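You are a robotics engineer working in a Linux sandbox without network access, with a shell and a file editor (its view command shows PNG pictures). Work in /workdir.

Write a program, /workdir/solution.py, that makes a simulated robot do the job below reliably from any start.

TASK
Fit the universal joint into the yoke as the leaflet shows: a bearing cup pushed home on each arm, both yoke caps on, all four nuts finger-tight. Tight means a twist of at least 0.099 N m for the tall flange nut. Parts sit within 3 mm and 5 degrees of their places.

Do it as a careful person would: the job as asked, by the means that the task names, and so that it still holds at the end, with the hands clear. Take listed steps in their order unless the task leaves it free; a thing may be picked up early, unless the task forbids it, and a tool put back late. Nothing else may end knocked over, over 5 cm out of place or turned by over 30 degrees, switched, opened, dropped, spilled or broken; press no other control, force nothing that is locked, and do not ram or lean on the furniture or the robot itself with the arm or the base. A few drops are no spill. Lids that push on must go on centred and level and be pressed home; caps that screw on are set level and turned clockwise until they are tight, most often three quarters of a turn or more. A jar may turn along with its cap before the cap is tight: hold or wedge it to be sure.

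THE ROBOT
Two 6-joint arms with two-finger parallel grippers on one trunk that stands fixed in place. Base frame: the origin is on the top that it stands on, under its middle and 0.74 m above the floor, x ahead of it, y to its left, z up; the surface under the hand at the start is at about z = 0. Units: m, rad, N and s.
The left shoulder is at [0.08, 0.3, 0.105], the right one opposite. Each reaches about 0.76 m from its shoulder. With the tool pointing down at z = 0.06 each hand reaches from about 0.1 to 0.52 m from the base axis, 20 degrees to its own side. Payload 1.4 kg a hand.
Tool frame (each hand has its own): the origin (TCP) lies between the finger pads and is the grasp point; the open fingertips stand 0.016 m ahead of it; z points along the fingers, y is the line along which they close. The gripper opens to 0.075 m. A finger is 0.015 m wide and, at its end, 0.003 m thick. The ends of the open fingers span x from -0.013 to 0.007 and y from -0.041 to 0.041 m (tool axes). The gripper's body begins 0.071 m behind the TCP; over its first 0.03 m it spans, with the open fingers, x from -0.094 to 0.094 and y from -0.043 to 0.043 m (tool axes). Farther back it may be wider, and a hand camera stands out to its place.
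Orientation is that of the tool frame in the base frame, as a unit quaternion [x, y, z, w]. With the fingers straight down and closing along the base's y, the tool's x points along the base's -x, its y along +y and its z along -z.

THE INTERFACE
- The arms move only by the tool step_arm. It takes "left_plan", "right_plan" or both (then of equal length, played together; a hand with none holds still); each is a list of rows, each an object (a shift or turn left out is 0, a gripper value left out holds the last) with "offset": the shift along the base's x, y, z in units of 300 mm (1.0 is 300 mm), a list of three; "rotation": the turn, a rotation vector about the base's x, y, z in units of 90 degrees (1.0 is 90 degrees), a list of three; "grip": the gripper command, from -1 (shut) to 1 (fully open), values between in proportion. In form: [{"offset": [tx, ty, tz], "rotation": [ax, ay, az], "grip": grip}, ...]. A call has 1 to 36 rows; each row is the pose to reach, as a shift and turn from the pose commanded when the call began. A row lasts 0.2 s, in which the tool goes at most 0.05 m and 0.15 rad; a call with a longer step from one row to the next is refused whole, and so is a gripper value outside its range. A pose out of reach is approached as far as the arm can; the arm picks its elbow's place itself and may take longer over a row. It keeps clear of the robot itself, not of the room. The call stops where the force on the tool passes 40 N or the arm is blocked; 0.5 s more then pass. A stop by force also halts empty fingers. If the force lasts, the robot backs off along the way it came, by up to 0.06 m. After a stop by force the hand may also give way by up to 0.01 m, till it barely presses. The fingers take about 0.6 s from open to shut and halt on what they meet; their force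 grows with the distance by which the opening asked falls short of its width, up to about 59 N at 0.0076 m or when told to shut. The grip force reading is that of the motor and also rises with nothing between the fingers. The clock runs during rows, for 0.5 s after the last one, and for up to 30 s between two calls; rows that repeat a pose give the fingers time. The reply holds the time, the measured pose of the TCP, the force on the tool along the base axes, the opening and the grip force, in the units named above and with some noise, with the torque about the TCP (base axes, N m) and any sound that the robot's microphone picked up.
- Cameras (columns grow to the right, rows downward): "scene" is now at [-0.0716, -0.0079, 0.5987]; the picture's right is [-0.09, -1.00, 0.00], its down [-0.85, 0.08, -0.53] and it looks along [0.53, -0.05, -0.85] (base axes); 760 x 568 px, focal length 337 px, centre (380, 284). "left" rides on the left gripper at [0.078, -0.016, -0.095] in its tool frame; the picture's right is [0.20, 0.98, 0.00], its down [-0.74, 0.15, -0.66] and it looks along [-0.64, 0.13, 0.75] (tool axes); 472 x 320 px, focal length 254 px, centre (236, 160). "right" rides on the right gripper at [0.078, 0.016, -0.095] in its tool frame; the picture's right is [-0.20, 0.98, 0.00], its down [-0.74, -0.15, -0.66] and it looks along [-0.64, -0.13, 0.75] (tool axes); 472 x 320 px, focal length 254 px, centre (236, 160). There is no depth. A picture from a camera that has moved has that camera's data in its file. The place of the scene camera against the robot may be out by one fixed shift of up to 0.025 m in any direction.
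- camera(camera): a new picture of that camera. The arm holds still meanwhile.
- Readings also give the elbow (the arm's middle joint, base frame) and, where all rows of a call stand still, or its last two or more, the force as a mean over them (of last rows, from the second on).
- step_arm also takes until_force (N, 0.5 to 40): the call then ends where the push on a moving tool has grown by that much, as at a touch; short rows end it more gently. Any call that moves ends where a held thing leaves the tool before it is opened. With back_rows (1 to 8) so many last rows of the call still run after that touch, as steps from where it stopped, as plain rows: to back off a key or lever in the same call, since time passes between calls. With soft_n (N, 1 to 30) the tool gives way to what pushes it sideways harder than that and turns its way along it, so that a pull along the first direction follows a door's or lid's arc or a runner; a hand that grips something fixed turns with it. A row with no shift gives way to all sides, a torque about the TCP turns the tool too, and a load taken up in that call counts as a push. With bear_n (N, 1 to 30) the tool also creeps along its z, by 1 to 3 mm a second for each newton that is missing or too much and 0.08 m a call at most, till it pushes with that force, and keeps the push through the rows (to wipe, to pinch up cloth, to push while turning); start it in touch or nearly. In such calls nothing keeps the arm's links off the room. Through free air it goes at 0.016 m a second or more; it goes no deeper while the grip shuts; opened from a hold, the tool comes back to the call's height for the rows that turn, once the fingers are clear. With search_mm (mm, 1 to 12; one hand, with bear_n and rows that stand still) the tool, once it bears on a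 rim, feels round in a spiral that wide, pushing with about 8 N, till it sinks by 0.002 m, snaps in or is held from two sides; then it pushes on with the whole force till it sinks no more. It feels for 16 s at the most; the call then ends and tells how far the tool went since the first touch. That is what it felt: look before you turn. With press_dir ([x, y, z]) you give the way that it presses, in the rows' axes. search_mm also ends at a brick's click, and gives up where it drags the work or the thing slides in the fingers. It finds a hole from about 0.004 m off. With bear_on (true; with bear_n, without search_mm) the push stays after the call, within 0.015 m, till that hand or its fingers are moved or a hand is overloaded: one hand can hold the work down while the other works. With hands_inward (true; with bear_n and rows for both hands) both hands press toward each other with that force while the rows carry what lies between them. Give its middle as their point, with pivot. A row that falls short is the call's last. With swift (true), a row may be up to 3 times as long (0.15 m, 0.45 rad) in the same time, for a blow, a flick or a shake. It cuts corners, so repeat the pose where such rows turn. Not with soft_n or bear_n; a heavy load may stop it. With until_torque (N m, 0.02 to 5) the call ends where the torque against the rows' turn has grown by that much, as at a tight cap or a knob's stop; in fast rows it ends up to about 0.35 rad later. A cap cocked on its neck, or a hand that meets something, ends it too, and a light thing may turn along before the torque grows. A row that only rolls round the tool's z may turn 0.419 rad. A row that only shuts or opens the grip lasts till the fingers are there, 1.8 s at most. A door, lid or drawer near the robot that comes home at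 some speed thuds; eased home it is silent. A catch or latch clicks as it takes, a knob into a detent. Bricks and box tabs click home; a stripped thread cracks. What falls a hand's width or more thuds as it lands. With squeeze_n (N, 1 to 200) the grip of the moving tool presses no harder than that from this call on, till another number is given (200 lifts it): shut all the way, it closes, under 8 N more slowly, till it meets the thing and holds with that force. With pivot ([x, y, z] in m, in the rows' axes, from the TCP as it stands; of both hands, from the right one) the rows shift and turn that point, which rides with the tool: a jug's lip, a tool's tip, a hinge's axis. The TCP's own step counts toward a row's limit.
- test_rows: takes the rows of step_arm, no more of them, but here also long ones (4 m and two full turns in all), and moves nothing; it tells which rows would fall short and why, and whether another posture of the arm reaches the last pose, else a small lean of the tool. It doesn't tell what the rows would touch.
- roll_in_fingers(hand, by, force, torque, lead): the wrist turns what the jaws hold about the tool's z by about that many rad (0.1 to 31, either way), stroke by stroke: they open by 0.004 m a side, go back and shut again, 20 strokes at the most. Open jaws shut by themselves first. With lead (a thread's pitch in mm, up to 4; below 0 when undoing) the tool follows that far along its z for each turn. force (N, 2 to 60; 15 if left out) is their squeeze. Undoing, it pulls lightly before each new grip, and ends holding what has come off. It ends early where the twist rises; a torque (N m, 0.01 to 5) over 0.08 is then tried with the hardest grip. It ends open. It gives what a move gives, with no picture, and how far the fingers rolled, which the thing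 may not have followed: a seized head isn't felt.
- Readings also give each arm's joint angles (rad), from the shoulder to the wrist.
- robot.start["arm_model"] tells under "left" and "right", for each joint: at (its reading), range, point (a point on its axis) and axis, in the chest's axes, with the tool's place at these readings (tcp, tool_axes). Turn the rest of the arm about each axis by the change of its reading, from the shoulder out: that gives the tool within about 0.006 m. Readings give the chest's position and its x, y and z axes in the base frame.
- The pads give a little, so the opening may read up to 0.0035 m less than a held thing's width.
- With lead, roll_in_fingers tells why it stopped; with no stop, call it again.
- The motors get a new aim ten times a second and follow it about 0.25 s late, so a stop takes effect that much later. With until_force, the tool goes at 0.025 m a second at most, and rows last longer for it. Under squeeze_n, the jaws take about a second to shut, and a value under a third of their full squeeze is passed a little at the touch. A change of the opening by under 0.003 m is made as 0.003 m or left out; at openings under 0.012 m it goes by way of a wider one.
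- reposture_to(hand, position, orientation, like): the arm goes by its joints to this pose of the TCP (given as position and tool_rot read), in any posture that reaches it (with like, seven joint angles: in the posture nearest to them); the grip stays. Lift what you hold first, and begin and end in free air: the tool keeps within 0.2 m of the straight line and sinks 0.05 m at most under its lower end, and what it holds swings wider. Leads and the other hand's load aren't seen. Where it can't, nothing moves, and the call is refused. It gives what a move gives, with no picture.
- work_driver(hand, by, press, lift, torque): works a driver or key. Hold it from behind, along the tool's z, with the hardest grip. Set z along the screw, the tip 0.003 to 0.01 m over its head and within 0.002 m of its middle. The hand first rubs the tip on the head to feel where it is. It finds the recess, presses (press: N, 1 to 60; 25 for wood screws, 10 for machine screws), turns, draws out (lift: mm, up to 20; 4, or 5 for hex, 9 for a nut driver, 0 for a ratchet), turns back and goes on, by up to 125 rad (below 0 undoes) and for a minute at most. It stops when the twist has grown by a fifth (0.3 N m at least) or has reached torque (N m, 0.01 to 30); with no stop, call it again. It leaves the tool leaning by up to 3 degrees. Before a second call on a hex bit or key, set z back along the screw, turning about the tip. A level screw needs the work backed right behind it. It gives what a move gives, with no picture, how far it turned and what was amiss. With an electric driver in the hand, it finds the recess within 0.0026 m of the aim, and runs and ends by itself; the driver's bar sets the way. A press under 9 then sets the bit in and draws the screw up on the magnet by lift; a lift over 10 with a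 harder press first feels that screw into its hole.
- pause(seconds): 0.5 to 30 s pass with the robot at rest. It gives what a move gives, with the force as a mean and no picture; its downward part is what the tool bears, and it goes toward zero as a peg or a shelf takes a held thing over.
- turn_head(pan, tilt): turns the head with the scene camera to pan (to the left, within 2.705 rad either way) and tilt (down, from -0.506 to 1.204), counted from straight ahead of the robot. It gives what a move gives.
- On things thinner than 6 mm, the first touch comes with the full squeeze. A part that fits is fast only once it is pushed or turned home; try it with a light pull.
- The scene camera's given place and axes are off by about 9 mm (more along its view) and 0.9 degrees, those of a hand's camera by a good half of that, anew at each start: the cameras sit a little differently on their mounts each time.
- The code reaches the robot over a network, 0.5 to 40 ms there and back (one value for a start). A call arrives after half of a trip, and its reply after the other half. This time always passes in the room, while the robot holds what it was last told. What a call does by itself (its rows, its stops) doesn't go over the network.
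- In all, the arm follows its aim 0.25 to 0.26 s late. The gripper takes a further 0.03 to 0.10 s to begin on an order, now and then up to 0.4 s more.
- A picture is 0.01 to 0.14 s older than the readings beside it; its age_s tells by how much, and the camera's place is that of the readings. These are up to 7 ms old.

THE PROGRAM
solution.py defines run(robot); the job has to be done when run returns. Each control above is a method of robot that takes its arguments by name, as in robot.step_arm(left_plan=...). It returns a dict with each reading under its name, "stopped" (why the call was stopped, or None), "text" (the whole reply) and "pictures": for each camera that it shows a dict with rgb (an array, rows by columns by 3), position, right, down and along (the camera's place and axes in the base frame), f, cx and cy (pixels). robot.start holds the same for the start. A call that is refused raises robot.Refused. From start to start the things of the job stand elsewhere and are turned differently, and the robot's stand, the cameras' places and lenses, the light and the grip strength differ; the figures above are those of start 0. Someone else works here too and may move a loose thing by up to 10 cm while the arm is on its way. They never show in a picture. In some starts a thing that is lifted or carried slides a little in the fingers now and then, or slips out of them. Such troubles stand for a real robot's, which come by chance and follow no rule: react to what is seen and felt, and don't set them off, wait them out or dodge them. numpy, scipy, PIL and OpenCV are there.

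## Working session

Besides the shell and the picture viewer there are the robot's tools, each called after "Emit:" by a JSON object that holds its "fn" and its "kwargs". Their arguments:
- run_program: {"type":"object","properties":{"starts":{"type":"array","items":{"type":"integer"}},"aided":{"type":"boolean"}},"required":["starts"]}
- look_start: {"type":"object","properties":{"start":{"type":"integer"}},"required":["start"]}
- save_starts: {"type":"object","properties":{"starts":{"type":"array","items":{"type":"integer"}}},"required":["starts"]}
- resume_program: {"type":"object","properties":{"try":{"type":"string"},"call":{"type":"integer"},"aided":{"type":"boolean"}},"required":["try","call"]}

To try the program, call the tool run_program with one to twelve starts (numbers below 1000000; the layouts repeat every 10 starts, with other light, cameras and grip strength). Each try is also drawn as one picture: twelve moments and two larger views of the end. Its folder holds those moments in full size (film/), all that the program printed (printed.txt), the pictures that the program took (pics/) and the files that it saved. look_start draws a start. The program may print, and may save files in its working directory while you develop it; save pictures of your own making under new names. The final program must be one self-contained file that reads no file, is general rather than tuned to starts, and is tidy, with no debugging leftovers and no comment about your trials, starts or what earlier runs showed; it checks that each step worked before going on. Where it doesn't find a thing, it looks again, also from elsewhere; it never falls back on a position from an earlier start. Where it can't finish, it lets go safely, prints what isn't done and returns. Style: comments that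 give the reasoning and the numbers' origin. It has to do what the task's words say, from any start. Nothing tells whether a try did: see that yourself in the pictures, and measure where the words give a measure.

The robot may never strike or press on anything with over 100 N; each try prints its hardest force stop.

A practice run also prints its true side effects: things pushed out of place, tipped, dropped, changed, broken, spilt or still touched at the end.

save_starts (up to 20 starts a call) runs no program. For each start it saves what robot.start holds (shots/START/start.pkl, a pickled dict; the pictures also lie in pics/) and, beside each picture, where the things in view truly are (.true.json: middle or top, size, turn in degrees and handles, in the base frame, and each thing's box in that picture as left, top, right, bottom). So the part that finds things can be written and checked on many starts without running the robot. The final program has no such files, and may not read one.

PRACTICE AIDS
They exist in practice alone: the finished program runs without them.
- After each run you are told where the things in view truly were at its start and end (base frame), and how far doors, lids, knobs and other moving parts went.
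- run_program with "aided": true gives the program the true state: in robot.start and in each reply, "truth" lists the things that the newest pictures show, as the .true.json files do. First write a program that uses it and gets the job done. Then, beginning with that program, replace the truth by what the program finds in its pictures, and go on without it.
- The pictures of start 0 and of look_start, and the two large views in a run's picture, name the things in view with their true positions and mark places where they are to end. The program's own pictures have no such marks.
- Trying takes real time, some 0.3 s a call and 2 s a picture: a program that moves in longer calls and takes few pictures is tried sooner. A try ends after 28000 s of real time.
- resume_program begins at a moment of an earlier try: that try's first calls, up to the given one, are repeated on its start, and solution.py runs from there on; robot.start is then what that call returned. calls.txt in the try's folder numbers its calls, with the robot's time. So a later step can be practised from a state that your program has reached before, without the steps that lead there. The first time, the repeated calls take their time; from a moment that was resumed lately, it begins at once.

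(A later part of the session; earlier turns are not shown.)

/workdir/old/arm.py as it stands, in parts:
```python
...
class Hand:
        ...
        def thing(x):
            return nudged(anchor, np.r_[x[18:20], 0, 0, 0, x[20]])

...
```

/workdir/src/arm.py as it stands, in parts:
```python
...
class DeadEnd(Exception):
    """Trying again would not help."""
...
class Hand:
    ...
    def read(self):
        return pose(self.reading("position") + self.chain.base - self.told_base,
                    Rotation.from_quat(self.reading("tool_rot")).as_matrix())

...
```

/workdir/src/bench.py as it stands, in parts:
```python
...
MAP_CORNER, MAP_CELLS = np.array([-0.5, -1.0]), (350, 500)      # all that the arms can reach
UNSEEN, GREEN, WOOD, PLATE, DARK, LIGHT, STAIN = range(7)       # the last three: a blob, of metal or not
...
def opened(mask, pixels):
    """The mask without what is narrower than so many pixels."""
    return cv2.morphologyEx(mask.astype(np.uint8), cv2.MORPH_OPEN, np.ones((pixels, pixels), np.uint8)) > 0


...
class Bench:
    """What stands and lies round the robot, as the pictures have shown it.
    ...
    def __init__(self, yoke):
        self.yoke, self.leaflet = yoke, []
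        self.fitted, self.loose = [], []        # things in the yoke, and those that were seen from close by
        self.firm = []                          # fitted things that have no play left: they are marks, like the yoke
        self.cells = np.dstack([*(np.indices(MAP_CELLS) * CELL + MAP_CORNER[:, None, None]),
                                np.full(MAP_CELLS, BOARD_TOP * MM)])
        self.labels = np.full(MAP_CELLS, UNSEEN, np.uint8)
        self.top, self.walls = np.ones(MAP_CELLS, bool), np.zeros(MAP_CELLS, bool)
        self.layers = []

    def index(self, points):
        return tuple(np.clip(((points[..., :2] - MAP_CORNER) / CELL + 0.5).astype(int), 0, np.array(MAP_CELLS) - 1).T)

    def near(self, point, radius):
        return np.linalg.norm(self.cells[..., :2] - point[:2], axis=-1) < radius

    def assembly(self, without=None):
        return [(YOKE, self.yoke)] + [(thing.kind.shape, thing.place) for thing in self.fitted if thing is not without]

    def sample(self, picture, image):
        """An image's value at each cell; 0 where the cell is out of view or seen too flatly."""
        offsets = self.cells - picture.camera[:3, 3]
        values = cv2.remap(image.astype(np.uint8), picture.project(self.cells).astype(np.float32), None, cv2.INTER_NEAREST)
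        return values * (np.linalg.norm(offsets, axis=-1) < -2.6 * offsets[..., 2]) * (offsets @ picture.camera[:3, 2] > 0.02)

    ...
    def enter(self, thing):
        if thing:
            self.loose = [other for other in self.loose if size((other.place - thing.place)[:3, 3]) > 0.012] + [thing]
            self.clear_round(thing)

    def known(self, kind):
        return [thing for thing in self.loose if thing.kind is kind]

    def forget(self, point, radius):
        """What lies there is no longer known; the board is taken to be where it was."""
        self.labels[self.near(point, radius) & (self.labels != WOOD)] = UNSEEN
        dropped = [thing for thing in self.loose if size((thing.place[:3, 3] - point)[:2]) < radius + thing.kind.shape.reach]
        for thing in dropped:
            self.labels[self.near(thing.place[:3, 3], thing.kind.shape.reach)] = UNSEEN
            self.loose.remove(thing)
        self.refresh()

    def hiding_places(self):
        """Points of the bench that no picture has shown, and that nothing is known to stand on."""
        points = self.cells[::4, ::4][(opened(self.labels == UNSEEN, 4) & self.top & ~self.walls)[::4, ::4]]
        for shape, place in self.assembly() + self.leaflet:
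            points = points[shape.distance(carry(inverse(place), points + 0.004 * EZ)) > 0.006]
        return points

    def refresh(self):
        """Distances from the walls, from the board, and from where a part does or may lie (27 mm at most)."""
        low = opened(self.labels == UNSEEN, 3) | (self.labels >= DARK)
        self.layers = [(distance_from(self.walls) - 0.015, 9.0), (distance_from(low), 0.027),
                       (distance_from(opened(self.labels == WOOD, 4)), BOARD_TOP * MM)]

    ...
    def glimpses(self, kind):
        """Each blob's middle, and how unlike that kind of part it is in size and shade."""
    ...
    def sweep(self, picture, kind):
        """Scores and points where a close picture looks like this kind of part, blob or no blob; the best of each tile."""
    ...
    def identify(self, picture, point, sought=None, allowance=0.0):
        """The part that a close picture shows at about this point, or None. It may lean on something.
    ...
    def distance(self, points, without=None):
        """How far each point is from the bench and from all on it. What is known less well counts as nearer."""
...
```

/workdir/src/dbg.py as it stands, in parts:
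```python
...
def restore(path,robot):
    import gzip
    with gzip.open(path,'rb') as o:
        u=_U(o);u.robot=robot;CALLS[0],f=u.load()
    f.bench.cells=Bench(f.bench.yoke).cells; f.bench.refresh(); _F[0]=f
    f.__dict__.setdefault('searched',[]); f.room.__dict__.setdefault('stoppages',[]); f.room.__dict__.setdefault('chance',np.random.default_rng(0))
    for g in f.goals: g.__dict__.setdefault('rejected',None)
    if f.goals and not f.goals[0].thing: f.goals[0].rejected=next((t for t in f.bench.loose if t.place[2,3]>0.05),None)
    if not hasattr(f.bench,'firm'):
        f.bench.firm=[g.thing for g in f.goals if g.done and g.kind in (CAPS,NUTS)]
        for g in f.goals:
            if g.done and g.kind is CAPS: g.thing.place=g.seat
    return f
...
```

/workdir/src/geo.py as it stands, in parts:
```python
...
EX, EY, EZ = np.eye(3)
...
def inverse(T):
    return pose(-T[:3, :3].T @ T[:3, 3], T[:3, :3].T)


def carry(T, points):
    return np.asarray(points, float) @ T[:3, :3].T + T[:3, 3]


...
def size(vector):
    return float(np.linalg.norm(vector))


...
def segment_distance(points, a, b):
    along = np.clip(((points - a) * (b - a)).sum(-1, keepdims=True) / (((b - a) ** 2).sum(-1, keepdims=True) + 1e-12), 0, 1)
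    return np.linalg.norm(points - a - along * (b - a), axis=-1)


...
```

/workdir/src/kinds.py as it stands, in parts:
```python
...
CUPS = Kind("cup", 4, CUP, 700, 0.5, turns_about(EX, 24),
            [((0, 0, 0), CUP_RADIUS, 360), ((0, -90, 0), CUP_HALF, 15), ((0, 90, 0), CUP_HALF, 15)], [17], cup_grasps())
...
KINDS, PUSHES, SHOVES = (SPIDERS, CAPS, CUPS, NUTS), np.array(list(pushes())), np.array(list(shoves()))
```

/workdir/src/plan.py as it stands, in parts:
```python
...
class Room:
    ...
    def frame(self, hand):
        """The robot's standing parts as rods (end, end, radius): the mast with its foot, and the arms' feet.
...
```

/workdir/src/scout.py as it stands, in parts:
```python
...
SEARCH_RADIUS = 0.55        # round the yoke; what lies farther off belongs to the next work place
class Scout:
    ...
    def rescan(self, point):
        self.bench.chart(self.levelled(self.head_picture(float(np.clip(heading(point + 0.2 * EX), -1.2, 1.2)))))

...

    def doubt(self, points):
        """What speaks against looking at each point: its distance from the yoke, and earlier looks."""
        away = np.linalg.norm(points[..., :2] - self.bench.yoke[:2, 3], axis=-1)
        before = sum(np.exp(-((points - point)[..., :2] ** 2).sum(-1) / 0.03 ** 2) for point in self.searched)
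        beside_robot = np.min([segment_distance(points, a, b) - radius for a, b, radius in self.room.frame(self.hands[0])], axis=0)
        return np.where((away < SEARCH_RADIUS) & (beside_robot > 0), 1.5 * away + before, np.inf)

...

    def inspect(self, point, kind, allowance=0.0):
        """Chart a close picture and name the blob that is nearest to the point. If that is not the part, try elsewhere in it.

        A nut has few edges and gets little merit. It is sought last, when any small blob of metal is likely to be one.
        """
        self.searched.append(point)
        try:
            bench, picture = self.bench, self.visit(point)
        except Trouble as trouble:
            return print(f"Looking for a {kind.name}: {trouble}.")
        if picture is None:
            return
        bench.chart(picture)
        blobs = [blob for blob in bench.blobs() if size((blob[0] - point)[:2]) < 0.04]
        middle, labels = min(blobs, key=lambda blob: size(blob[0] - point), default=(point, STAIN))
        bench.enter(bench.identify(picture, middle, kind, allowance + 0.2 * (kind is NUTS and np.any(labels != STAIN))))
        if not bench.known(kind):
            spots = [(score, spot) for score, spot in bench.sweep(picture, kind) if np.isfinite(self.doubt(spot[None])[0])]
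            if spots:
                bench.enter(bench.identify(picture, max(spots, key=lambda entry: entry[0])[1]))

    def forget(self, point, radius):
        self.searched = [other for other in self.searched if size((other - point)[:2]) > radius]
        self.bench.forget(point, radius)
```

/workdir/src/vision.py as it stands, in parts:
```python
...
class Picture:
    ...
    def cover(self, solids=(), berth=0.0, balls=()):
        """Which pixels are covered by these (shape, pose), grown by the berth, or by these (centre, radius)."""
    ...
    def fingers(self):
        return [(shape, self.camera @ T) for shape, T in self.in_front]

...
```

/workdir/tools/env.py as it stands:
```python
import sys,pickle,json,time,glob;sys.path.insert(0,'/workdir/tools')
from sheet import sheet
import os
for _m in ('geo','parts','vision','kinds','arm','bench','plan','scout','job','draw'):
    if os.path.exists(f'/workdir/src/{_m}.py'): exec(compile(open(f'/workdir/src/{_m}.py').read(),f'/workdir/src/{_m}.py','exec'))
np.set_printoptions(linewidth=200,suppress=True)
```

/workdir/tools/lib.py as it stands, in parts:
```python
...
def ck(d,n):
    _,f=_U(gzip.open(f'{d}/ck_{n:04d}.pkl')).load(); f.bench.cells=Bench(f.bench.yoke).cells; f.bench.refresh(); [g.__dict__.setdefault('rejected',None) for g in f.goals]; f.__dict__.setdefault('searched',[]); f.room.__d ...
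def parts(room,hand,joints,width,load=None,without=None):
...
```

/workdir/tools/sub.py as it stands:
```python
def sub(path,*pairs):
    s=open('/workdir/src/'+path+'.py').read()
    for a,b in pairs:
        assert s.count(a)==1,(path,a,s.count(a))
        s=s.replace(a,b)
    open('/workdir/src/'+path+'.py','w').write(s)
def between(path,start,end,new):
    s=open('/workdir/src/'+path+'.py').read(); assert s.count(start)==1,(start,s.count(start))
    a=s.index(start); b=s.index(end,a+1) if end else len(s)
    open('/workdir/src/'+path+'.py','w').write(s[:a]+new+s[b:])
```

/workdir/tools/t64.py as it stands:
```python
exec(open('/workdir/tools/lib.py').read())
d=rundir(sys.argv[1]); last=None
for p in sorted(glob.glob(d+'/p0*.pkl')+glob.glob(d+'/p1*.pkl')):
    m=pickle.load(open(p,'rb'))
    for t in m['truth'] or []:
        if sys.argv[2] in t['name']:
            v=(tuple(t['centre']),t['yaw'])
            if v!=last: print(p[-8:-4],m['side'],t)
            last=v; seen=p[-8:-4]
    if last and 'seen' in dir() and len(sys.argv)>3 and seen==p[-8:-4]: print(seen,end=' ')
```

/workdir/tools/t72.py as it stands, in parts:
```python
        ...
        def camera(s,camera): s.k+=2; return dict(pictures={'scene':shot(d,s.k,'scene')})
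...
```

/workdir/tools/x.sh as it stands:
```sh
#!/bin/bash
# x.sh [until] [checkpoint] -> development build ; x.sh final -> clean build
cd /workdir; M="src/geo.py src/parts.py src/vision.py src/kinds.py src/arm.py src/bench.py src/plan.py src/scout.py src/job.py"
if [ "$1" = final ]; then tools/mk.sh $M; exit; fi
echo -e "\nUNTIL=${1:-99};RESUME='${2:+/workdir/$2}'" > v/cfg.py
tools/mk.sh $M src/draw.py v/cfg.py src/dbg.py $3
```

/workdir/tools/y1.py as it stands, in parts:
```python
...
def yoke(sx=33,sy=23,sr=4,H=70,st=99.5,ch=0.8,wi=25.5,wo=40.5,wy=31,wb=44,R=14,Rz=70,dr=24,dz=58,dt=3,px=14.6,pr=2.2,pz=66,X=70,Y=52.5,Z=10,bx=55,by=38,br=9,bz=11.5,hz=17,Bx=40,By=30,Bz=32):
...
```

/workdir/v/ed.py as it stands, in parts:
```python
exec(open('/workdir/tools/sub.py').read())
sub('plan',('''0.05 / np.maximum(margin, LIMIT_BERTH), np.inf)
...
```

View /workdir/v/a.png

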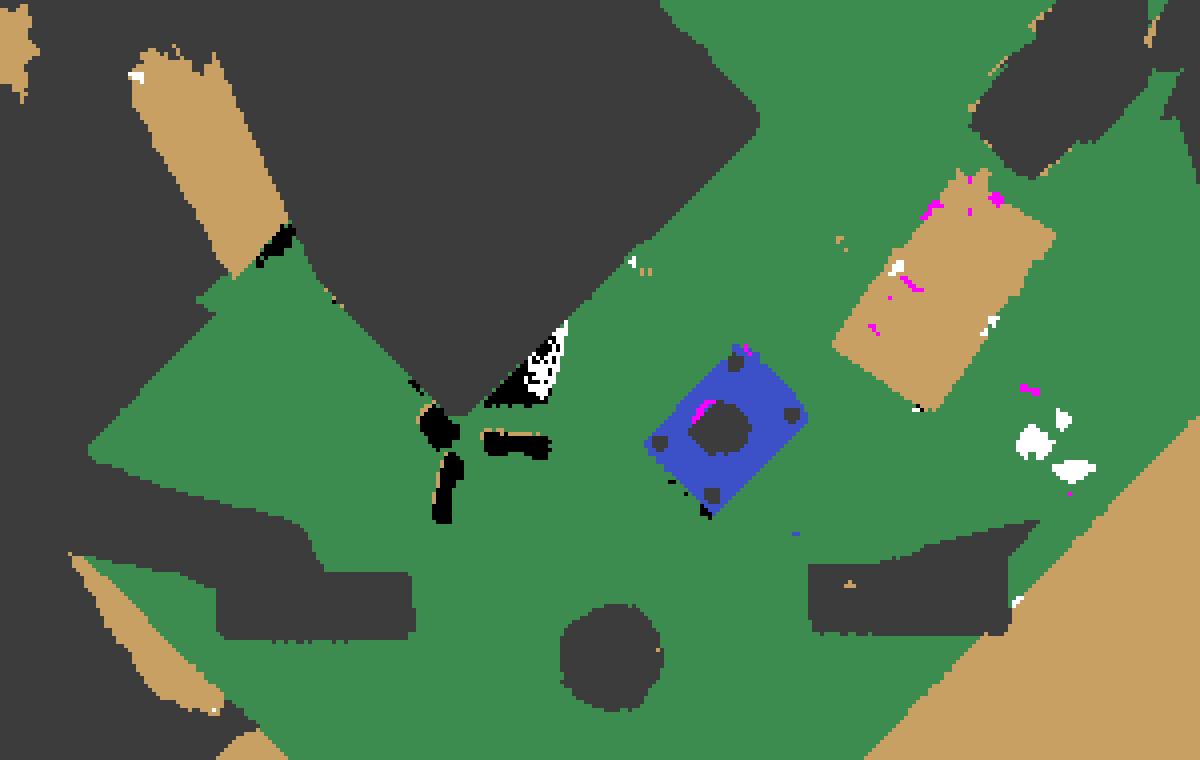

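```bash
cd /workdir && python3 tools/t64.py 44_30 nut | awk '/0\.1[0-9]*, -0\.1/' | cut -c1-100 | awk '!s[$7 $8]++' | head -5; python3 - <<'E'
exec(open('/workdir/tools/sub.py').read())
between('scout','    def doubt(self, points):','    def inspect(','''    def doubt(self, points, kind):
        """What speaks against looking at each point: its distance from the yoke, and earlier looks at it or over it."""
        away = np.linalg.norm(points[:, :2] - self.bench.yoke[:2, 3], axis=1)
        before = sum(np.exp(-((points - point)[:, :2] ** 2).sum(1) / 0.03 ** 2) for point in self.searched)
        before = before + 0.7 * self.bench.swept[kind][self.bench.index(points)]
        beside_robot = np.min([segment_distance(points, a, b) - radius for a, b, radius in self.room.frame(self.hands[0])], axis=0)
        return np.where((away < SEARCH_RADIUS) & (beside_robot > 0), 1.5 * away + before, np.inf)

    def find(self, kind, hint):
        """A loose part of this kind. Each look goes to the likeliest lead; the head looks now and then, as things may be moved."""
        bench = self.bench
        for attempt in range(60):
            if bench.known(kind):
                return min(bench.known(kind), key=lambda thing: size(thing.place[:3, 3] - hint))
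            if attempt == 30:
                self.forget(bench.yoke[:3, 3], SEARCH_RADIUS)
            if attempt % 4 == 2:
                self.rescan(hint)
            points, costs = (np.array(column) for column in zip(*bench.glimpses(kind), *bench.hiding_places(kind, hint)))
            self.inspect(points[np.argmin(costs + self.doubt(points, kind))], kind, 0.004 * attempt)
        raise DeadEnd(f"no {kind.name} is to be found")

''')
sub('scout',('''        if not bench.known(kind):
            spots = [(score, spot) for score, spot in bench.sweep(picture, kind) if np.isfinite(self.doubt(spot[None])[0])]
            if spots:
                bench.enter(bench.identify(picture, max(spots, key=lambda entry: entry[0])[1]))
''','''        if not bench.known(kind):
            spots = [(score, spot) for score, spot in bench.sweep(picture, kind) if np.isfinite(self.doubt(spot[None], kind)[0])]
            if spots:
                bench.enter(bench.identify(picture, max(spots, key=lambda entry: entry[0])[1]))
        if not bench.known(kind):
            shown = bench.sample(picture, ~picture.cover(picture.fingers() + bench.assembly() + bench.leaflet, 0.01))
            bench.swept[kind] += shown * bench.near(picture.camera[:3, 3], 0.22)
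'''))
between('bench','    def hiding_places(self):','    def refresh(','''    def hiding_places(self, kind, hint):
        """Points where a part may lie without a blob, and what speaks against each.

        The likeliest are those that no picture has shown, and for a cup the board, which it mirrors.
        """
        likely = opened((self.labels == UNSEEN) | ((self.labels == WOOD) & (kind is CUPS)), 4)
        points = self.cells[::4, ::4][(self.top & ~self.walls)[::4, ::4]]
        for shape, place in self.assembly() + self.leaflet:
            points = points[shape.distance(carry(inverse(place), points + 0.004 * EZ)) > 0.006]
        return zip(points, np.where(likely[self.index(points)], 1.3, 2.5) + 2 * np.linalg.norm(points - hint, axis=1))

''')
sub('bench',('''        self.layers = []
''','''        self.swept = {kind: np.zeros(MAP_CELLS, np.uint8) for kind in KINDS}       # how often it was sought there in vain
        self.layers = []
'''),
('''        self.labels[self.near(point, radius) & (self.labels != WOOD)] = UNSEEN
''','''        self.labels[self.near(point, radius) & (self.labels != WOOD)] = UNSEEN
        for counts in self.swept.values():
            counts[self.near(point, radius)] = 0
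'''))
sub('dbg',("f.bench.refresh(); _F[0]=f","f.bench.refresh(); _F[0]=f; f.bench.__dict__.setdefault('swept',Bench(f.bench.yoke).swept)"))
s=open('/workdir/tools/lib.py').read().replace("f.bench.refresh(); [g","f.bench.refresh(); f.bench.__dict__.setdefault('swept',Bench(f.bench.yoke).swept); [g"); open('/workdir/tools/lib.py','w').write(s)
E
grep -n "doubt(" src/*.py; tools/x.sh 5 runs/044_start30/ck_0270.pkl
```

```text
0008 right {'name': 'tall flange nut', 'centre': [0.159, -0.143, 0.007], 'size': [0.016, 0.016, 0.01
0055 right {'name': 'tall flange nut', 'centre': [0.126, -0.185, 0.007], 'size': [0.016, 0.016, 0.01
src/scout.py:157:    def doubt(self, points, kind):
src/scout.py:176:            self.inspect(points[np.argmin(costs + self.doubt(points, kind))], kind, 0.004 * attempt)
src/scout.py:196:            spots = [(score, spot) for score, spot in bench.sweep(picture, kind) if np.isfinite(self.doubt(spot[None], kind)[0])]
```

Emit:
{"fn": "resume_program", "kwargs": {"try": "044_start30", "call": 270, "aided": true}}

```text
start 30: the program ran to its end; ended at 677 s after 72 calls; force stops 0; side effects: none; picture: runs/046_start30/film.png
truly, at the start (base frame, m): new joint spider middle [0.285, 0.007, 0.012], turned 167.0 degrees; bearing cup middle [0.314, -0.264, 0.022], turned -36.0 degrees; bearing cup middle [0.36, -0.296, 0.022], turned -36.0 degrees; bearing cup middle [0.405, -0.329, 0.022], turned -36.0 degrees; bearing cup middle [0.45, -0.362, 0.022], turned -36.0 degrees; yoke cap middle [0.217, 0.09, 0.01], turned -96.0 degrees; yoke cap middle [0.175, 0.16, 0.01], turned 166.0 degrees; tall flange nut middle [0.385, -0.044, 0.007], turned 90.0 degrees; tall flange nut middle [0.409, -0.232, 0.007], turned 94.0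 degrees; tall flange nut middle [0.159, -0.143, 0.007], turned 134.0 degrees; tall flange nut middle [0.328, -0.377, 0.015], turned 149.0 degrees; joint parts board middle [0.364, -0.339, 0.008], turned -36.0 degrees; scrap tray middle [0.555, -0.449, 0.015], turned -45.0 degrees; universal joint leaflet middle [0.463, 0.071, 0.133], turned -46.0 degrees; new float middle [0.619, -0.569, 0.01], turned -45.0 degrees
truly, at the end (base frame, m): new joint spider middle [0.225, -0.119, 0.066], turned 135.0 degrees; bearing cup middle [0.202, -0.096, 0.066], turned -135.0 degrees; bearing cup middle [0.248, -0.142, 0.066], turned 45.0 degrees; bearing cup middle [0.248, -0.096, 0.066], turned 135.0 degrees; bearing cup middle [0.202, -0.142, 0.066], turned -45.0 degrees; yoke cap middle [0.217, 0.09, 0.01], turned -96.0 degrees; yoke cap middle [0.175, 0.16, 0.01], turned 166.0 degrees; tall flange nut middle [0.385, -0.044, 0.007], turned 90.0 degrees; tall flange nut middle [0.409, -0.232, 0.007], turned 94.0 degrees; tall flange nut middle [0.126, -0.185, 0.007], turned 136.0 degrees; tall flange nut middle [0.329, -0.378, 0.015], turned 149.0 degrees; joint parts board middle [0.366, -0.34, 0.008], turned -36.0 degrees; scrap tray middle [0.555, -0.449, 0.015], turned -45.0 degrees; new float middle [0.619, -0.569, 0.01], turned -45.0 degrees; brown float middle [0.682, -0.506, 0.01], turned -45.0 degrees; universal joint leaflet middle [0.463, 0.071, 0.133], turned -46.0 degrees
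Stopped: enough.
Not done: the first cap, the second cap, the first nut, the second nut, the third nut, the fourth nut.
```

```bash
cd /workdir && grep "identify\|PRINT\|> inspect\|find \|Error\|Trace" runs/046_start30/log.txt | cut -c1-170 | head -50
```

```text
[270] > inspect [282.5 64.9 8.0] cup 0.0000 t=517.2 real=2
[272]    identify  [282.5 64.9 8.0] cup 0.0000 ->  (3.3s) 
[272]    identify  [160.3 155.1 17.5] -> cap[176.2 156.1 9.5 0.0 0.0 166.6] truth [2 -4 0] y166.0 t0 (2.5s) 
[272] > inspect [44.0 -216.0 8.0] cup 0.0040 t=522.0 real=14
[274]    identify  [44.0 -216.0 8.0] cup 0.0040 ->  (3.3s) 
[274]    identify  [-150.7 -228.7 17.5] ->  (2.2s) 
[276] > inspect [108.0 -312.0 8.0] cup 0.0080 t=544.4 real=37
[276] > inspect [316.0 -328.0 8.0] cup 0.0120 t=544.4 real=37
[278]    identify  [316.0 -328.0 8.0] cup 0.0120 ->  (2.8s) 
[278]    identify  [460.5 -372.0 17.5] -> cup[449.7 -370.5 21.3 0.0 0.0 56.0] truth [7 -1 1] y-36.0 t90 (2.7s) 
[278]    find cup [228.6 -127.6 0.0] -> cup[449.7 -370.5 21.3 0.0 0.0 56.0] truth [7 -1 1] y-36.0 t90 (27.2s) 
[281]    identify  [449.7 -370.5 21.3] -> cup[455.0 -373.8 21.3 0.0 0.0 54.9] truth [2 2 1] y-36.0 t90 (2.8s) 
[341] PRINT Stopped: enough.
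[342] PRINT Not done: the first cap, the second cap, the first nut, the second nut, the third nut, the fourth nut.
```

```bash
cd /workdir && rm -rf old/src046 && cp -r src old/src046 && tools/x.sh && df -h /workdir | tail -1
```

```text
/dev/vda        252G  6.5G   75G   8% /
```

Emit:
{"fn": "run_program", "kwargs": {"starts": [50,51,52,53,54,55,56,57,58,59], "aided": true}}

```text
start 50: the program ran to its end; ended at 2228 s after 1112 calls; force stops 0; side effects: none; picture: runs/047_start50/film.png
truly, at the start (base frame, m): new joint spider middle [0.285, 0.007, 0.012], turned 167.0 degrees; bearing cup middle [0.314, -0.264, 0.022], turned -36.0 degrees; bearing cup middle [0.36, -0.296, 0.022], turned -36.0 degrees; bearing cup middle [0.405, -0.329, 0.022], turned -36.0 degrees; bearing cup middle [0.45, -0.362, 0.022], turned -36.0 degrees; yoke cap middle [0.217, 0.09, 0.01], turned -96.0 degrees; yoke cap middle [0.175, 0.16, 0.01], turned 166.0 degrees; tall flange nut middle [0.385, -0.044, 0.007], turned 90.0 degrees; tall flange nut middle [0.409, -0.232, 0.007], turned 94.0 degrees; tall flange nut middle [0.159, -0.143, 0.007], turned 134.0 degrees; tall flange nut middle [0.328, -0.377, 0.015], turned 149.0 degrees; joint parts board middle [0.364, -0.339, 0.008], turned -36.0 degrees; scrap tray middle [0.555, -0.449, 0.015], turned -45.0 degrees; universal joint leaflet middle [0.463, 0.071, 0.133], turned -46.0 degrees; new float middle [0.619, -0.569, 0.01], turned -45.0 degrees; brown float middle [0.682, -0.506, 0.01], turned -45.0 degrees
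truly, at the end (base frame, m): new joint spider middle [0.225, -0.119, 0.066], turned 135.0 degrees; bearing cup middle [0.248, -0.142, 0.066], turned 45.0 degrees; bearing cup middle [0.202, -0.142, 0.066], turned -45.0 degrees; bearing cup middle [0.202, -0.096, 0.066], turned -135.0 degrees; bearing cup middle [0.248, -0.096, 0.066], turned 135.0 degrees; yoke cap middle [0.25, -0.144, 0.076], turned -135.0 degrees; yoke cap middle [0.203, -0.097, 0.076], turned 45.0 degrees; tall flange nut middle [0.187, -0.113, 0.092], turned 72.0 degrees; tall flange nut middle [0.233, -0.16, 0.092], turned 87.0 degrees; tall flange nut middle [0.219, -0.081, 0.092], turned 35.0 degrees; tall flange nut middle [0.266, -0.127, 0.092], turned 88.0 degrees; joint parts board middle [0.364, -0.339, 0.008], turned -36.0 degrees; scrap tray middle [0.555, -0.449, 0.015], turned -45.0 degrees; new float middle [0.619, -0.569, 0.01], turned -45.0 degrees; brown float middle [0.682, -0.506, 0.01], turned -45.0 degrees; universal joint leaflet middle [0.463, 0.071, 0.133], turned -46.0 degrees
Working on the fourth nut: there is no way to take the nut.
Working on the fourth nut: there is no way to take the nut.
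Working on the fourth nut: there is no way to take the nut.
Looking for a nut: there is no clear way.
Working on the fourth nut: there is no way to take the nut.
The joint is fitted and the nuts are tight.

start 51: the program ran to its end; ended at 1873 s after 1049 calls; force stops 0; side effects: none; picture: runs/047_start51/film.png
truly, at the start (base frame, m): new joint spider middle [0.214, 0.04, 0.012], turned 157.0 degrees; bearing cup middle [0.359, -0.176, 0.022], turned -50.0 degrees; bearing cup middle [0.395, -0.219, 0.022], turned -50.0 degrees; bearing cup middle [0.431, -0.262, 0.022], turned -50.0 degrees; bearing cup middle [0.467, -0.305, 0.022], turned -50.0 degrees; yoke cap middle [0.116, 0.001, 0.01], turned -12.0 degrees; yoke cap middle [0.106, -0.17, 0.01], turned -39.0 degrees; tall flange nut middle [0.183, -0.212, 0.007], turned 79.0 degrees; tall flange nut middle [0.305, -0.409, 0.007], turned -99.0 degrees; tall flange nut middle [0.592, -0.27, 0.007], turned -17.0 degrees; joint parts board middle [0.388, -0.261, 0.008], turned -50.0 degrees; scrap tray middle [0.555, -0.449, 0.015], turned -45.0 degrees; universal joint leaflet middle [0.493, 0.064, 0.133], turned -58.0 degrees; new float middle [0.619, -0.569, 0.01], turned -45.0 degrees; brown float middle [0.682, -0.506, 0.01], turned -45.0 degrees
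truly, at the end (base frame, m): new joint spider middle [0.227, -0.121, 0.066], turned 45.0 degrees; bearing cup middle [0.204, -0.098, 0.066], turned -135.0 degrees; bearing cup middle [0.204, -0.144, 0.066], turned -45.0 degrees; bearing cup middle [0.25, -0.098, 0.066], turned 135.0 degrees; bearing cup middle [0.25, -0.144, 0.066], turned 45.0 degrees; yoke cap middle [0.203, -0.097, 0.076], turned 45.0 degrees; yoke cap middle [0.25, -0.144, 0.076], turned 45.0 degrees; tall flange nut middle [0.187, -0.113, 0.092], turned 147.0 degrees; tall flange nut middle [0.233, -0.16, 0.092], turned -93.0 degrees; tall flange nut middle [0.266, -0.127, 0.092], turned -31.0 degrees; tall flange nut middle [0.219, -0.081, 0.092], turned -7.0 degrees; joint parts board middle [0.388, -0.262, 0.008], turned -50.0 degrees; scrap tray middle [0.555, -0.449, 0.015], turned -45.0 degrees; new float middle [0.619, -0.569, 0.01], turned -45.0 degrees; universal joint leaflet middle [0.493, 0.064, 0.133], turned -58.0 degrees; brown float middle [0.682, -0.506, 0.01], turned -45.0 degrees
Working on the cup of the second free arm: out of reach.
Working on the first nut: there is no way to take the nut.
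Working on the first nut: the nut is no longer where it was.
Working on the fourth nut: the nut is no longer where it was.
Working on the fourth nut: there is no way to take the nut.
The joint is fitted and the nuts are tight.

start 52: the program ran to its end; ended at 1820 s after 1021 calls; force stops 0; side effects: none; picture: runs/047_start52/film.png
truly, at the start (base frame, m): new joint spider middle [0.154, 0.006, 0.012], turned -22.0 degrees; bearing cup middle [0.225, -0.27, 0.022], turned -94.0 degrees; bearing cup middle [0.221, -0.326, 0.022], turned -94.0 degrees; yoke cap middle [0.359, 0.048, 0.01], turned 4.0 degrees; yoke cap middle [0.148, 0.163, 0.01], turned -8.0 degrees; tall flange nut middle [0.28, -0.38, 0.007], turned 33.0 degrees; tall flange nut middle [0.363, -0.105, 0.007], turned -75.0 degrees; tall flange nut middle [0.259, -0.197, 0.007], turned -156.0 degrees; joint parts board middle [0.187, -0.352, 0.008], turned -94.0 degrees; universal joint leaflet middle [0.571, -0.068, 0.133], turned -98.0 degrees; scrap tray middle [0.275, -0.56, 0.015], turned -90.0 degrees; brown float middle [0.325, -0.69, 0.01], turned -90.0 degrees; new float middle [0.235, -0.69, 0.01], turned -90.0 degrees
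truly, at the end (base frame, m): new joint spider middle [0.275, -0.095, 0.066], turned 0.0 degrees; bearing cup middle [0.275, -0.063, 0.066], turned 180.0 degrees; bearing cup middle [0.308, -0.095, 0.066], turned 90.0 degrees; bearing cup middle [0.243, -0.095, 0.066], turned -90.0 degrees; bearing cup middle [0.275, -0.129, 0.066], turned 0.0 degrees; yoke cap middle [0.275, -0.127, 0.076], turned 0.0 degrees; yoke cap middle [0.275, -0.062, 0.076], turned 180.0 degrees; tall flange nut middle [0.298, -0.128, 0.092], turned 106.0 degrees; tall flange nut middle [0.252, -0.128, 0.092], turned 42.0 degrees; tall flange nut middle [0.298, -0.062, 0.092], turned -137.0 degrees; tall flange nut middle [0.252, -0.062, 0.092], turned -153.0 degrees; scrap tray middle [0.275, -0.56, 0.015], turned -90.0 degrees; joint parts board middle [0.187, -0.352, 0.008], turned -94.0 degrees; brown float middle [0.325, -0.69, 0.01], turned -90.0 degrees; new float middle [0.235, -0.69, 0.01], turned -90.0 degrees; universal joint leaflet middle [0.571, -0.068, 0.133], turned -98.0 degrees
The joint is fitted and the nuts are tight.

start 53: the program ran to its end; ended at 728 s after 272 calls; force stops 0; side effects: none; picture: runs/047_start53/film.png
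truly, at the start (base frame, m): new joint spider middle [0.191, -0.35, 0.012], turned 131.0 degrees; bearing cup middle [0.369, -0.311, 0.022], turned -46.0 degrees; bearing cup middle [0.408, -0.351, 0.022], turned -46.0 degrees; bearing cup middle [0.447, -0.391, 0.022], turned -46.0 degrees; bearing cup middle [0.486, -0.431, 0.022], turned -46.0 degrees; yoke cap middle [0.312, -0.079, 0.01], turned -154.0 degrees; yoke cap middle [0.034, 0.156, 0.01], turned -102.0 degrees; tall flange nut middle [0.308, -0.444, 0.007], turned -7.0 degrees; tall flange nut middle [0.216, -0.048, 0.007], turned -128.0 degrees; tall flange nut middle [0.397, -0.172, 0.007], turned 83.0 degrees; tall flange nut middle [0.546, -0.309, 0.007], turned -164.0 degrees; joint parts board middle [0.405, -0.394, 0.008], turned -46.0 degrees; scrap tray middle [0.555, -0.52, 0.015], turned -45.0 degrees; universal joint leaflet middle [0.484, 0.036, 0.133], turned -39.0 degrees; brown float middle [0.682, -0.576, 0.01], turned -45.0 degrees; new float middle [0.619, -0.64, 0.01], turned -45.0 degrees
truly, at the end (base frame, m): new joint spider middle [0.226, -0.192, 0.066], turned -135.0 degrees; bearing cup middle [0.25, -0.215, 0.066], turned 45.0 degrees; bearing cup middle [0.249, -0.169, 0.066], turned 135.0 degrees; bearing cup middle [0.446, -0.39, 0.021], turned -45.0 degrees; bearing cup middle [0.204, -0.169, 0.066], turned -135.0 degrees; yoke cap middle [0.312, -0.079, 0.01], turned -154.0 degrees; yoke cap middle [0.034, 0.156, 0.01], turned -102.0 degrees; tall flange nut middle [0.308, -0.444, 0.007], turned -7.0 degrees; tall flange nut middle [0.216, -0.048, 0.007], turned -128.0 degrees; tall flange nut middle [0.397, -0.172, 0.007], turned 83.0 degrees; tall flange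 nut middle [0.546, -0.309, 0.007], turned -164.0 degrees; joint parts board middle [0.403, -0.392, 0.008], turned -45.0 degrees; scrap tray middle [0.555, -0.52, 0.015], turned -45.0 degrees; new float middle [0.619, -0.64, 0.01], turned -45.0 degrees; universal joint leaflet middle [0.484, 0.036, 0.133], turned -39.0 degrees; brown float middle [0.682, -0.576, 0.01], turned -45.0 degrees
Working on the cup of the second free arm: there is no way to take the cup.
Working on the cup of the second free arm: there is no way to take the cup.
Working on the cup of the second free arm: there is no way to take the cup.
Working on the cup of the second free arm: there is no way to take the cup.
Working on the cup of the second free arm: there is no way to take the cup.
Working on the cup of the second free arm: there is no way to take the cup.
Working on the cup of the second free arm: there is no way to take the cup.
Working on the cup of the second free arm: there is no way to take the cup.
Working on the cup of the second free arm: there is no way to take the cup.
Working on the cup of the second free arm: there is no way to take the cup.
Working on the cup of the second free arm: there is no way to take the cup.
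Working on the cup of the second free arm: there is no way to take the cup.
Working on the cup of the second free arm: there is no way to take the cup.
Working on the cup of the second free arm: there is no way to take the cup.
Working on the cup of the second free arm: there is no way to take the cup.
Working on the cup of the second free arm: there is no way to take the cup.
Stopped: the cup of the second free arm takes too many steps.
Not done: the cup of the second free arm, the first cap, the second cap, the first nut, the second nut, the third nut, the fourth nut.

start 54: the program ran to its end; ended at 1982 s after 1147 calls; force stops 0; side effects: none; picture: runs/047_start54/film.png
truly, at the start (base frame, m): new joint spider middle [0.175, 0.176, 0.012], turned -137.0 degrees; bearing cup middle [0.263, -0.201, 0.022], turned -90.0 degrees; bearing cup middle [0.263, -0.257, 0.022], turned -90.0 degrees; bearing cup middle [0.263, -0.313, 0.022], turned -90.0 degrees; bearing cup middle [0.262, -0.369, 0.022], turned -90.0 degrees; yoke cap middle [0.222, 0.08, 0.01], turned 173.0 degrees; yoke cap middle [0.413, 0.262, 0.01], turned -24.0 degrees; tall flange nut middle [0.142, -0.447, 0.007], turned -141.0 degrees; tall flange nut middle [0.365, -0.203, 0.007], turned 70.0 degrees; tall flange nut middle [0.389, -0.002, 0.007], turned 126.0 degrees; tall flange nut middle [0.161, -0.052, 0.007], turned 172.0 degrees; joint parts board middle [0.231, -0.285, 0.008], turned -90.0 degrees; universal joint leaflet middle [0.535, -0.06, 0.133], turned -90.0 degrees; scrap tray middle [0.275, -0.51, 0.015], turned -90.0 degrees; brown float middle [0.325, -0.64, 0.01], turned -90.0 degrees; new float middle [0.235, -0.64, 0.01], turned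 -90.0 degrees
truly, at the end (base frame, m): new joint spider middle [0.275, -0.046, 0.066], turned -180.0 degrees; bearing cup middle [0.275, -0.013, 0.066], turned -180.0 degrees; bearing cup middle [0.243, -0.046, 0.066], turned -90.0 degrees; bearing cup middle [0.275, -0.079, 0.066], turned 0.0 degrees; bearing cup middle [0.308, -0.046, 0.066], turned 90.0 degrees; yoke cap middle [0.275, -0.012, 0.076], turned 180.0 degrees; yoke cap middle [0.275, -0.077, 0.076], turned 0.0 degrees; tall flange nut middle [0.252, -0.012, 0.092], turned -119.0 degrees; tall flange nut middle [0.298, -0.078, 0.092], turned 43.0 degrees; tall flange nut middle [0.298, -0.012, 0.092], turned 101.0 degrees; tall flange nut middle [0.252, -0.078, 0.092], turned 103.0 degrees; joint parts board middle [0.231, -0.285, 0.008], turned -90.0 degrees; scrap tray middle [0.275, -0.51, 0.015], turned -90.0 degrees; brown float middle [0.325, -0.64, 0.01], turned -90.0 degrees; universal joint leaflet middle [0.535, -0.06, 0.133], turned -90.0 degrees; new float middle [0.235, -0.64, 0.01], turned -90.0 degrees
Working on the first cap: the first cap does not go in.
Working on the first cap: the first cap does not go in.
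The joint is fitted and the nuts are tight.

start 55: the program ran to its end; ended at 1872 s after 1031 calls; force stops 0; side effects: none; picture: runs/047_start55/film.png
truly, at the start (base frame, m): new joint spider middle [0.314, 0.206, 0.012], turned -77.0 degrees; bearing cup middle [0.296, -0.2, 0.022], turned -83.0 degrees; bearing cup middle [0.302, -0.255, 0.022], turned -83.0 degrees; bearing cup middle [0.309, -0.311, 0.022], turned -83.0 degrees; bearing cup middle [0.315, -0.367, 0.022], turned -83.0 degrees; yoke cap middle [0.165, 0.318, 0.01], turned 175.0 degrees; yoke cap middle [0.436, -0.045, 0.01], turned -133.0 degrees; tall flange nut middle [0.262, -0.219, 0.015], turned -145.0 degrees; tall flange nut middle [0.16, -0.241, 0.007], turned 174.0 degrees; tall flange nut middle [0.175, -0.097, 0.007], turned 58.0 degrees; tall flange nut middle [0.372, -0.138, 0.007], turned 176.0 degrees; joint parts board middle [0.274, -0.287, 0.008], turned -83.0 degrees; scrap tray middle [0.275, -0.51, 0.015], turned -90.0 degrees; universal joint leaflet middle [0.614, 0.04, 0.133], turned -94.0 degrees; brown float middle [0.325, -0.64, 0.01], turned -90.0 degrees; new float middle [0.235, -0.64, 0.01], turned -90.0 degrees
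truly, at the end (base frame, m): new joint spider middle [0.275, -0.046, 0.066], turned -90.0 degrees; bearing cup middle [0.275, -0.079, 0.066], turned 0.0 degrees; bearing cup middle [0.275, -0.013, 0.066], turned -180.0 degrees; bearing cup middle [0.243, -0.046, 0.066], turned -90.0 degrees; bearing cup middle [0.308, -0.046, 0.066], turned 90.0 degrees; yoke cap middle [0.275, -0.012, 0.076], turned 0.0 degrees; yoke cap middle [0.275, -0.078, 0.076], turned -180.0 degrees; tall flange nut middle [0.252, -0.012, 0.092], turned -137.0 degrees; tall flange nut middle [0.252, -0.078, 0.092], turned -19.0 degrees; tall flange nut middle [0.298, -0.078, 0.092], turned -17.0 degrees; tall flange nut middle [0.298, -0.012, 0.092], turned 161.0 degrees; joint parts board middle [0.274, -0.286, 0.008], turned -83.0 degrees; scrap tray middle [0.275, -0.51, 0.015], turned -90.0 degrees; brown float middle [0.325, -0.64, 0.01], turned -90.0 degrees; new float middle [0.235, -0.64, 0.01], turned -90.0 degrees; universal joint leaflet middle [0.614, 0.04, 0.133], turned -94.0 degrees
Working on the second cap: the cap does not lie as it seemed to.
The joint is fitted and the nuts are tight.

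start 56: the program ran to its end; ended at 1895 s after 1059 calls; force stops 0; side effects: none; picture: runs/047_start56/film.png
truly, at the start (base frame, m): new joint spider middle [0.347, -0.018, 0.012], turned 107.0 degrees; bearing cup middle [0.297, -0.362, 0.022], turned -88.0 degrees; bearing cup middle [0.299, -0.418, 0.022], turned -88.0 degrees; bearing cup middle [0.3, -0.474, 0.022], turned -88.0 degrees; bearing cup middle [0.302, -0.53, 0.022], turned -88.0 degrees; yoke cap middle [0.107, -0.103, 0.01], turned -131.0 degrees; yoke cap middle [0.072, 0.119, 0.01], turned -108.0 degrees; tall flange nut middle [-0.037, -0.474, 0.007], turned -43.0 degrees; tall flange nut middle [0.315, -0.289, 0.007], turned -118.0 degrees; tall flange nut middle [0.355, -0.232, 0.007], turned -160.0 degrees; tall flange nut middle [0.263, -0.353, 0.015], turned 134.0 degrees; scrap tray middle [0.225, -0.66, 0.015], turned -90.0 degrees; joint parts board middle [0.267, -0.447, 0.008], turned -88.0 degrees; new float middle [0.185, -0.79, 0.01], turned -90.0 degrees; brown float middle [0.275, -0.79, 0.01], turned -90.0 degrees
truly, at the end (base frame, m): new joint spider middle [0.225, -0.196, 0.066], turned 90.0 degrees; bearing cup middle [0.225, -0.163, 0.066], turned 180.0 degrees; bearing cup middle [0.225, -0.229, 0.066], turned 0.0 degrees; bearing cup middle [0.258, -0.196, 0.066], turned 90.0 degrees; bearing cup middle [0.193, -0.196, 0.066], turned -90.0 degrees; yoke cap middle [0.225, -0.228, 0.076], turned -180.0 degrees; yoke cap middle [0.225, -0.162, 0.076], turned -180.0 degrees; tall flange nut middle [0.248, -0.228, 0.092], turned 45.0 degrees; tall flange nut middle [0.202, -0.228, 0.092], turned -152.0 degrees; tall flange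 nut middle [0.202, -0.162, 0.092], turned 162.0 degrees; tall flange nut middle [0.248, -0.162, 0.092], turned 162.0 degrees; scrap tray middle [0.225, -0.66, 0.015], turned -90.0 degrees; joint parts board middle [0.267, -0.447, 0.008], turned -88.0 degrees; new float middle [0.185, -0.79, 0.01], turned -90.0 degrees; brown float middle [0.275, -0.79, 0.01], turned -90.0 degrees; universal joint leaflet middle [0.563, -0.139, 0.133], turned -90.0 degrees
Working on the cup of the second saddle: the cup has slipped out of the fingers.
The joint is fitted and the nuts are tight.

start 57: the program ran to its end; ended at 1752 s after 964 calls; force stops 0; side effects: none; picture: runs/047_start57/film.png
truly, at the start (base frame, m): new joint spider middle [0.194, 0.236, 0.012], turned -70.0 degrees; bearing cup middle [0.224, -0.232, 0.022], turned -95.0 degrees; bearing cup middle [0.219, -0.288, 0.022], turned -95.0 degrees; bearing cup middle [0.215, -0.344, 0.022], turned -95.0 degrees; yoke cap middle [0.34, 0.368, 0.01], turned 77.0 degrees; yoke cap middle [0.427, 0.235, 0.01], turned -127.0 degrees; tall flange nut middle [0.303, -0.163, 0.007], turned -79.0 degrees; tall flange nut middle [0.096, 0.001, 0.007], turned -111.0 degrees; tall flange nut middle [0.281, -0.237, 0.007], turned 125.0 degrees; tall flange nut middle [0.158, -0.233, 0.015], turned 87.0 degrees; universal joint leaflet middle [0.58, -0.128, 0.133], turned -99.0 degrees; joint parts board middle [0.185, -0.314, 0.008], turned -95.0 degrees; scrap tray middle [0.275, -0.51, 0.015], turned -90.0 degrees; brown float middle [0.325, -0.64, 0.01], turned -90.0 degrees; new float middle [0.235, -0.64, 0.01], turned -90.0 degrees
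truly, at the end (base frame, m): new joint spider middle [0.275, -0.046, 0.066], turned 180.0 degrees; bearing cup middle [0.308, -0.046, 0.066], turned 90.0 degrees; bearing cup middle [0.275, -0.013, 0.066], turned 180.0 degrees; bearing cup middle [0.243, -0.046, 0.066], turned -90.0 degrees; bearing cup middle [0.275, -0.079, 0.066], turned 0.0 degrees; yoke cap middle [0.275, -0.013, 0.076], turned 0.0 degrees; yoke cap middle [0.274, -0.078, 0.076], turned 180.0 degrees; tall flange nut middle [0.298, -0.078, 0.092], turned -77.0 degrees; tall flange nut middle [0.252, -0.012, 0.092], turned 164.0 degrees; tall flange nut middle [0.252, -0.078, 0.092], turned 86.0 degrees; tall flange nut middle [0.298, -0.012, 0.092], turned 102.0 degrees; scrap tray middle [0.275, -0.51, 0.015], turned -90.0 degrees; universal joint leaflet middle [0.58, -0.128, 0.133], turned -99.0 degrees; joint parts board middle [0.185, -0.312, 0.008], turned -95.0 degrees; brown float middle [0.325, -0.64, 0.01], turned -90.0 degrees; new float middle [0.235, -0.64, 0.01], turned -90.0 degrees
The joint is fitted and the nuts are tight.

start 58: the program ran to its end; ended at 1738 s after 1003 calls; force stops 0; side effects: none; picture: runs/047_start58/film.png
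truly, at the start (base frame, m): new joint spider middle [0.407, -0.025, 0.012], turned 99.0 degrees; bearing cup middle [0.316, -0.234, 0.022], turned -90.0 degrees; bearing cup middle [0.315, -0.29, 0.022], turned -90.0 degrees; bearing cup middle [0.315, -0.346, 0.022], turned -90.0 degrees; bearing cup middle [0.314, -0.402, 0.022], turned -90.0 degrees; yoke cap middle [0.418, 0.123, 0.01], turned -116.0 degrees; yoke cap middle [0.398, 0.244, 0.01], turned 141.0 degrees; tall flange nut middle [0.129, -0.229, 0.007], turned 18.0 degrees; tall flange nut middle [0.114, -0.043, 0.007], turned 134.0 degrees; tall flange nut middle [0.411, -0.178, 0.007], turned 34.0 degrees; tall flange nut middle [0.183, -0.073, 0.007], turned -54.0 degrees; joint parts board middle [0.283, -0.319, 0.008], turned -90.0 degrees; scrap tray middle [0.275, -0.51, 0.015], turned -90.0 degrees; universal joint leaflet middle [0.618, -0.109, 0.133], turned -97.0 degrees; brown float middle [0.325, -0.64, 0.01], turned -90.0 degrees; new float middle [0.235, -0.64, 0.01], turned -90.0 degrees
truly, at the end (base frame, m): new joint spider middle [0.275, -0.046, 0.066], turned 90.0 degrees; bearing cup middle [0.275, -0.013, 0.066], turned -180.0 degrees; bearing cup middle [0.308, -0.046, 0.066], turned 90.0 degrees; bearing cup middle [0.243, -0.046, 0.066], turned -90.0 degrees; yoke cap middle [0.275, -0.011, 0.076], turned -180.0 degrees; yoke cap middle [0.275, -0.078, 0.076], turned -179.0 degrees; tall flange nut middle [0.252, -0.012, 0.092], turned 162.0 degrees; tall flange nut middle [0.298, -0.078, 0.092], turned 45.0 degrees; tall flange nut middle [0.252, -0.078, 0.092], turned 100.0 degrees; tall flange nut middle [0.298, -0.012, 0.092], turned 158.0 degrees; joint parts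 board middle [0.283, -0.32, 0.008], turned -91.0 degrees; scrap tray middle [0.275, -0.51, 0.015], turned -90.0 degrees; brown float middle [0.325, -0.64, 0.01], turned -90.0 degrees; universal joint leaflet middle [0.618, -0.109, 0.133], turned -97.0 degrees; new float middle [0.235, -0.64, 0.01], turned -90.0 degrees
Working on the first cap: stopped in row 6 (right hand): the held thing left the tool; the commanded pose is now the measured one.
Working on the first cap: the cap has slipped out of the fingers.
The joint is fitted and the nuts are tight.

start 59: the program ran to its end; ended at 1994 s after 1084 calls; force stops 0; side effects: none; picture: runs/047_start59/film.png
truly, at the start (base frame, m): new joint spider middle [0.357, -0.038, 0.012], turned 80.0 degrees; bearing cup middle [0.305, -0.289, 0.022], turned -86.0 degrees; bearing cup middle [0.309, -0.345, 0.022], turned -86.0 degrees; bearing cup middle [0.314, -0.401, 0.022], turned -86.0 degrees; bearing cup middle [0.318, -0.457, 0.022], turned -86.0 degrees; yoke cap middle [0.409, 0.051, 0.01], turned 40.0 degrees; yoke cap middle [0.182, 0.176, 0.01], turned 135.0 degrees; tall flange nut middle [0.199, -0.201, 0.007], turned -51.0 degrees; tall flange nut middle [0.132, -0.164, 0.007], turned 67.0 degrees; tall flange nut middle [0.352, -0.221, 0.007], turned -88.0 degrees; joint parts board middle [0.28, -0.376, 0.008], turned -86.0 degrees; universal joint leaflet middle [0.589, -0.161, 0.133], turned -83.0 degrees; scrap tray middle [0.275, -0.61, 0.015], turned -90.0 degrees
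truly, at the end (base frame, m): new joint spider middle [0.275, -0.146, 0.066], turned 90.0 degrees; bearing cup middle [0.275, -0.113, 0.066], turned 180.0 degrees; bearing cup middle [0.308, -0.146, 0.066], turned 90.0 degrees; bearing cup middle [0.275, -0.179, 0.066], turned 0.0 degrees; bearing cup middle [0.243, -0.146, 0.066], turned -90.0 degrees; yoke cap middle [0.275, -0.112, 0.076], turned 0.0 degrees; yoke cap middle [0.275, -0.178, 0.076], turned 0.0 degrees; tall flange nut middle [0.298, -0.178, 0.092], turned -136.0 degrees; tall flange nut middle [0.298, -0.112, 0.092], turned -137.0 degrees; tall flange nut middle [0.252, -0.178, 0.092], turned 42.0 degrees; tall flange nut middle [0.252, -0.112, 0.092], turned -78.0 degrees; scrap tray middle [0.275, -0.61, 0.015], turned -90.0 degrees; joint parts board middle [0.28, -0.377, 0.008], turned -86.0 degrees; brown float middle [0.325, -0.74, 0.01], turned -90.0 degrees; new float middle [0.235, -0.74, 0.01], turned -90.0 degrees; universal joint leaflet middle [0.589, -0.161, 0.133], turned -83.0 degrees
Working on the first cap: the cap is no longer where it was.
The joint is fitted and the nuts are tight.
```

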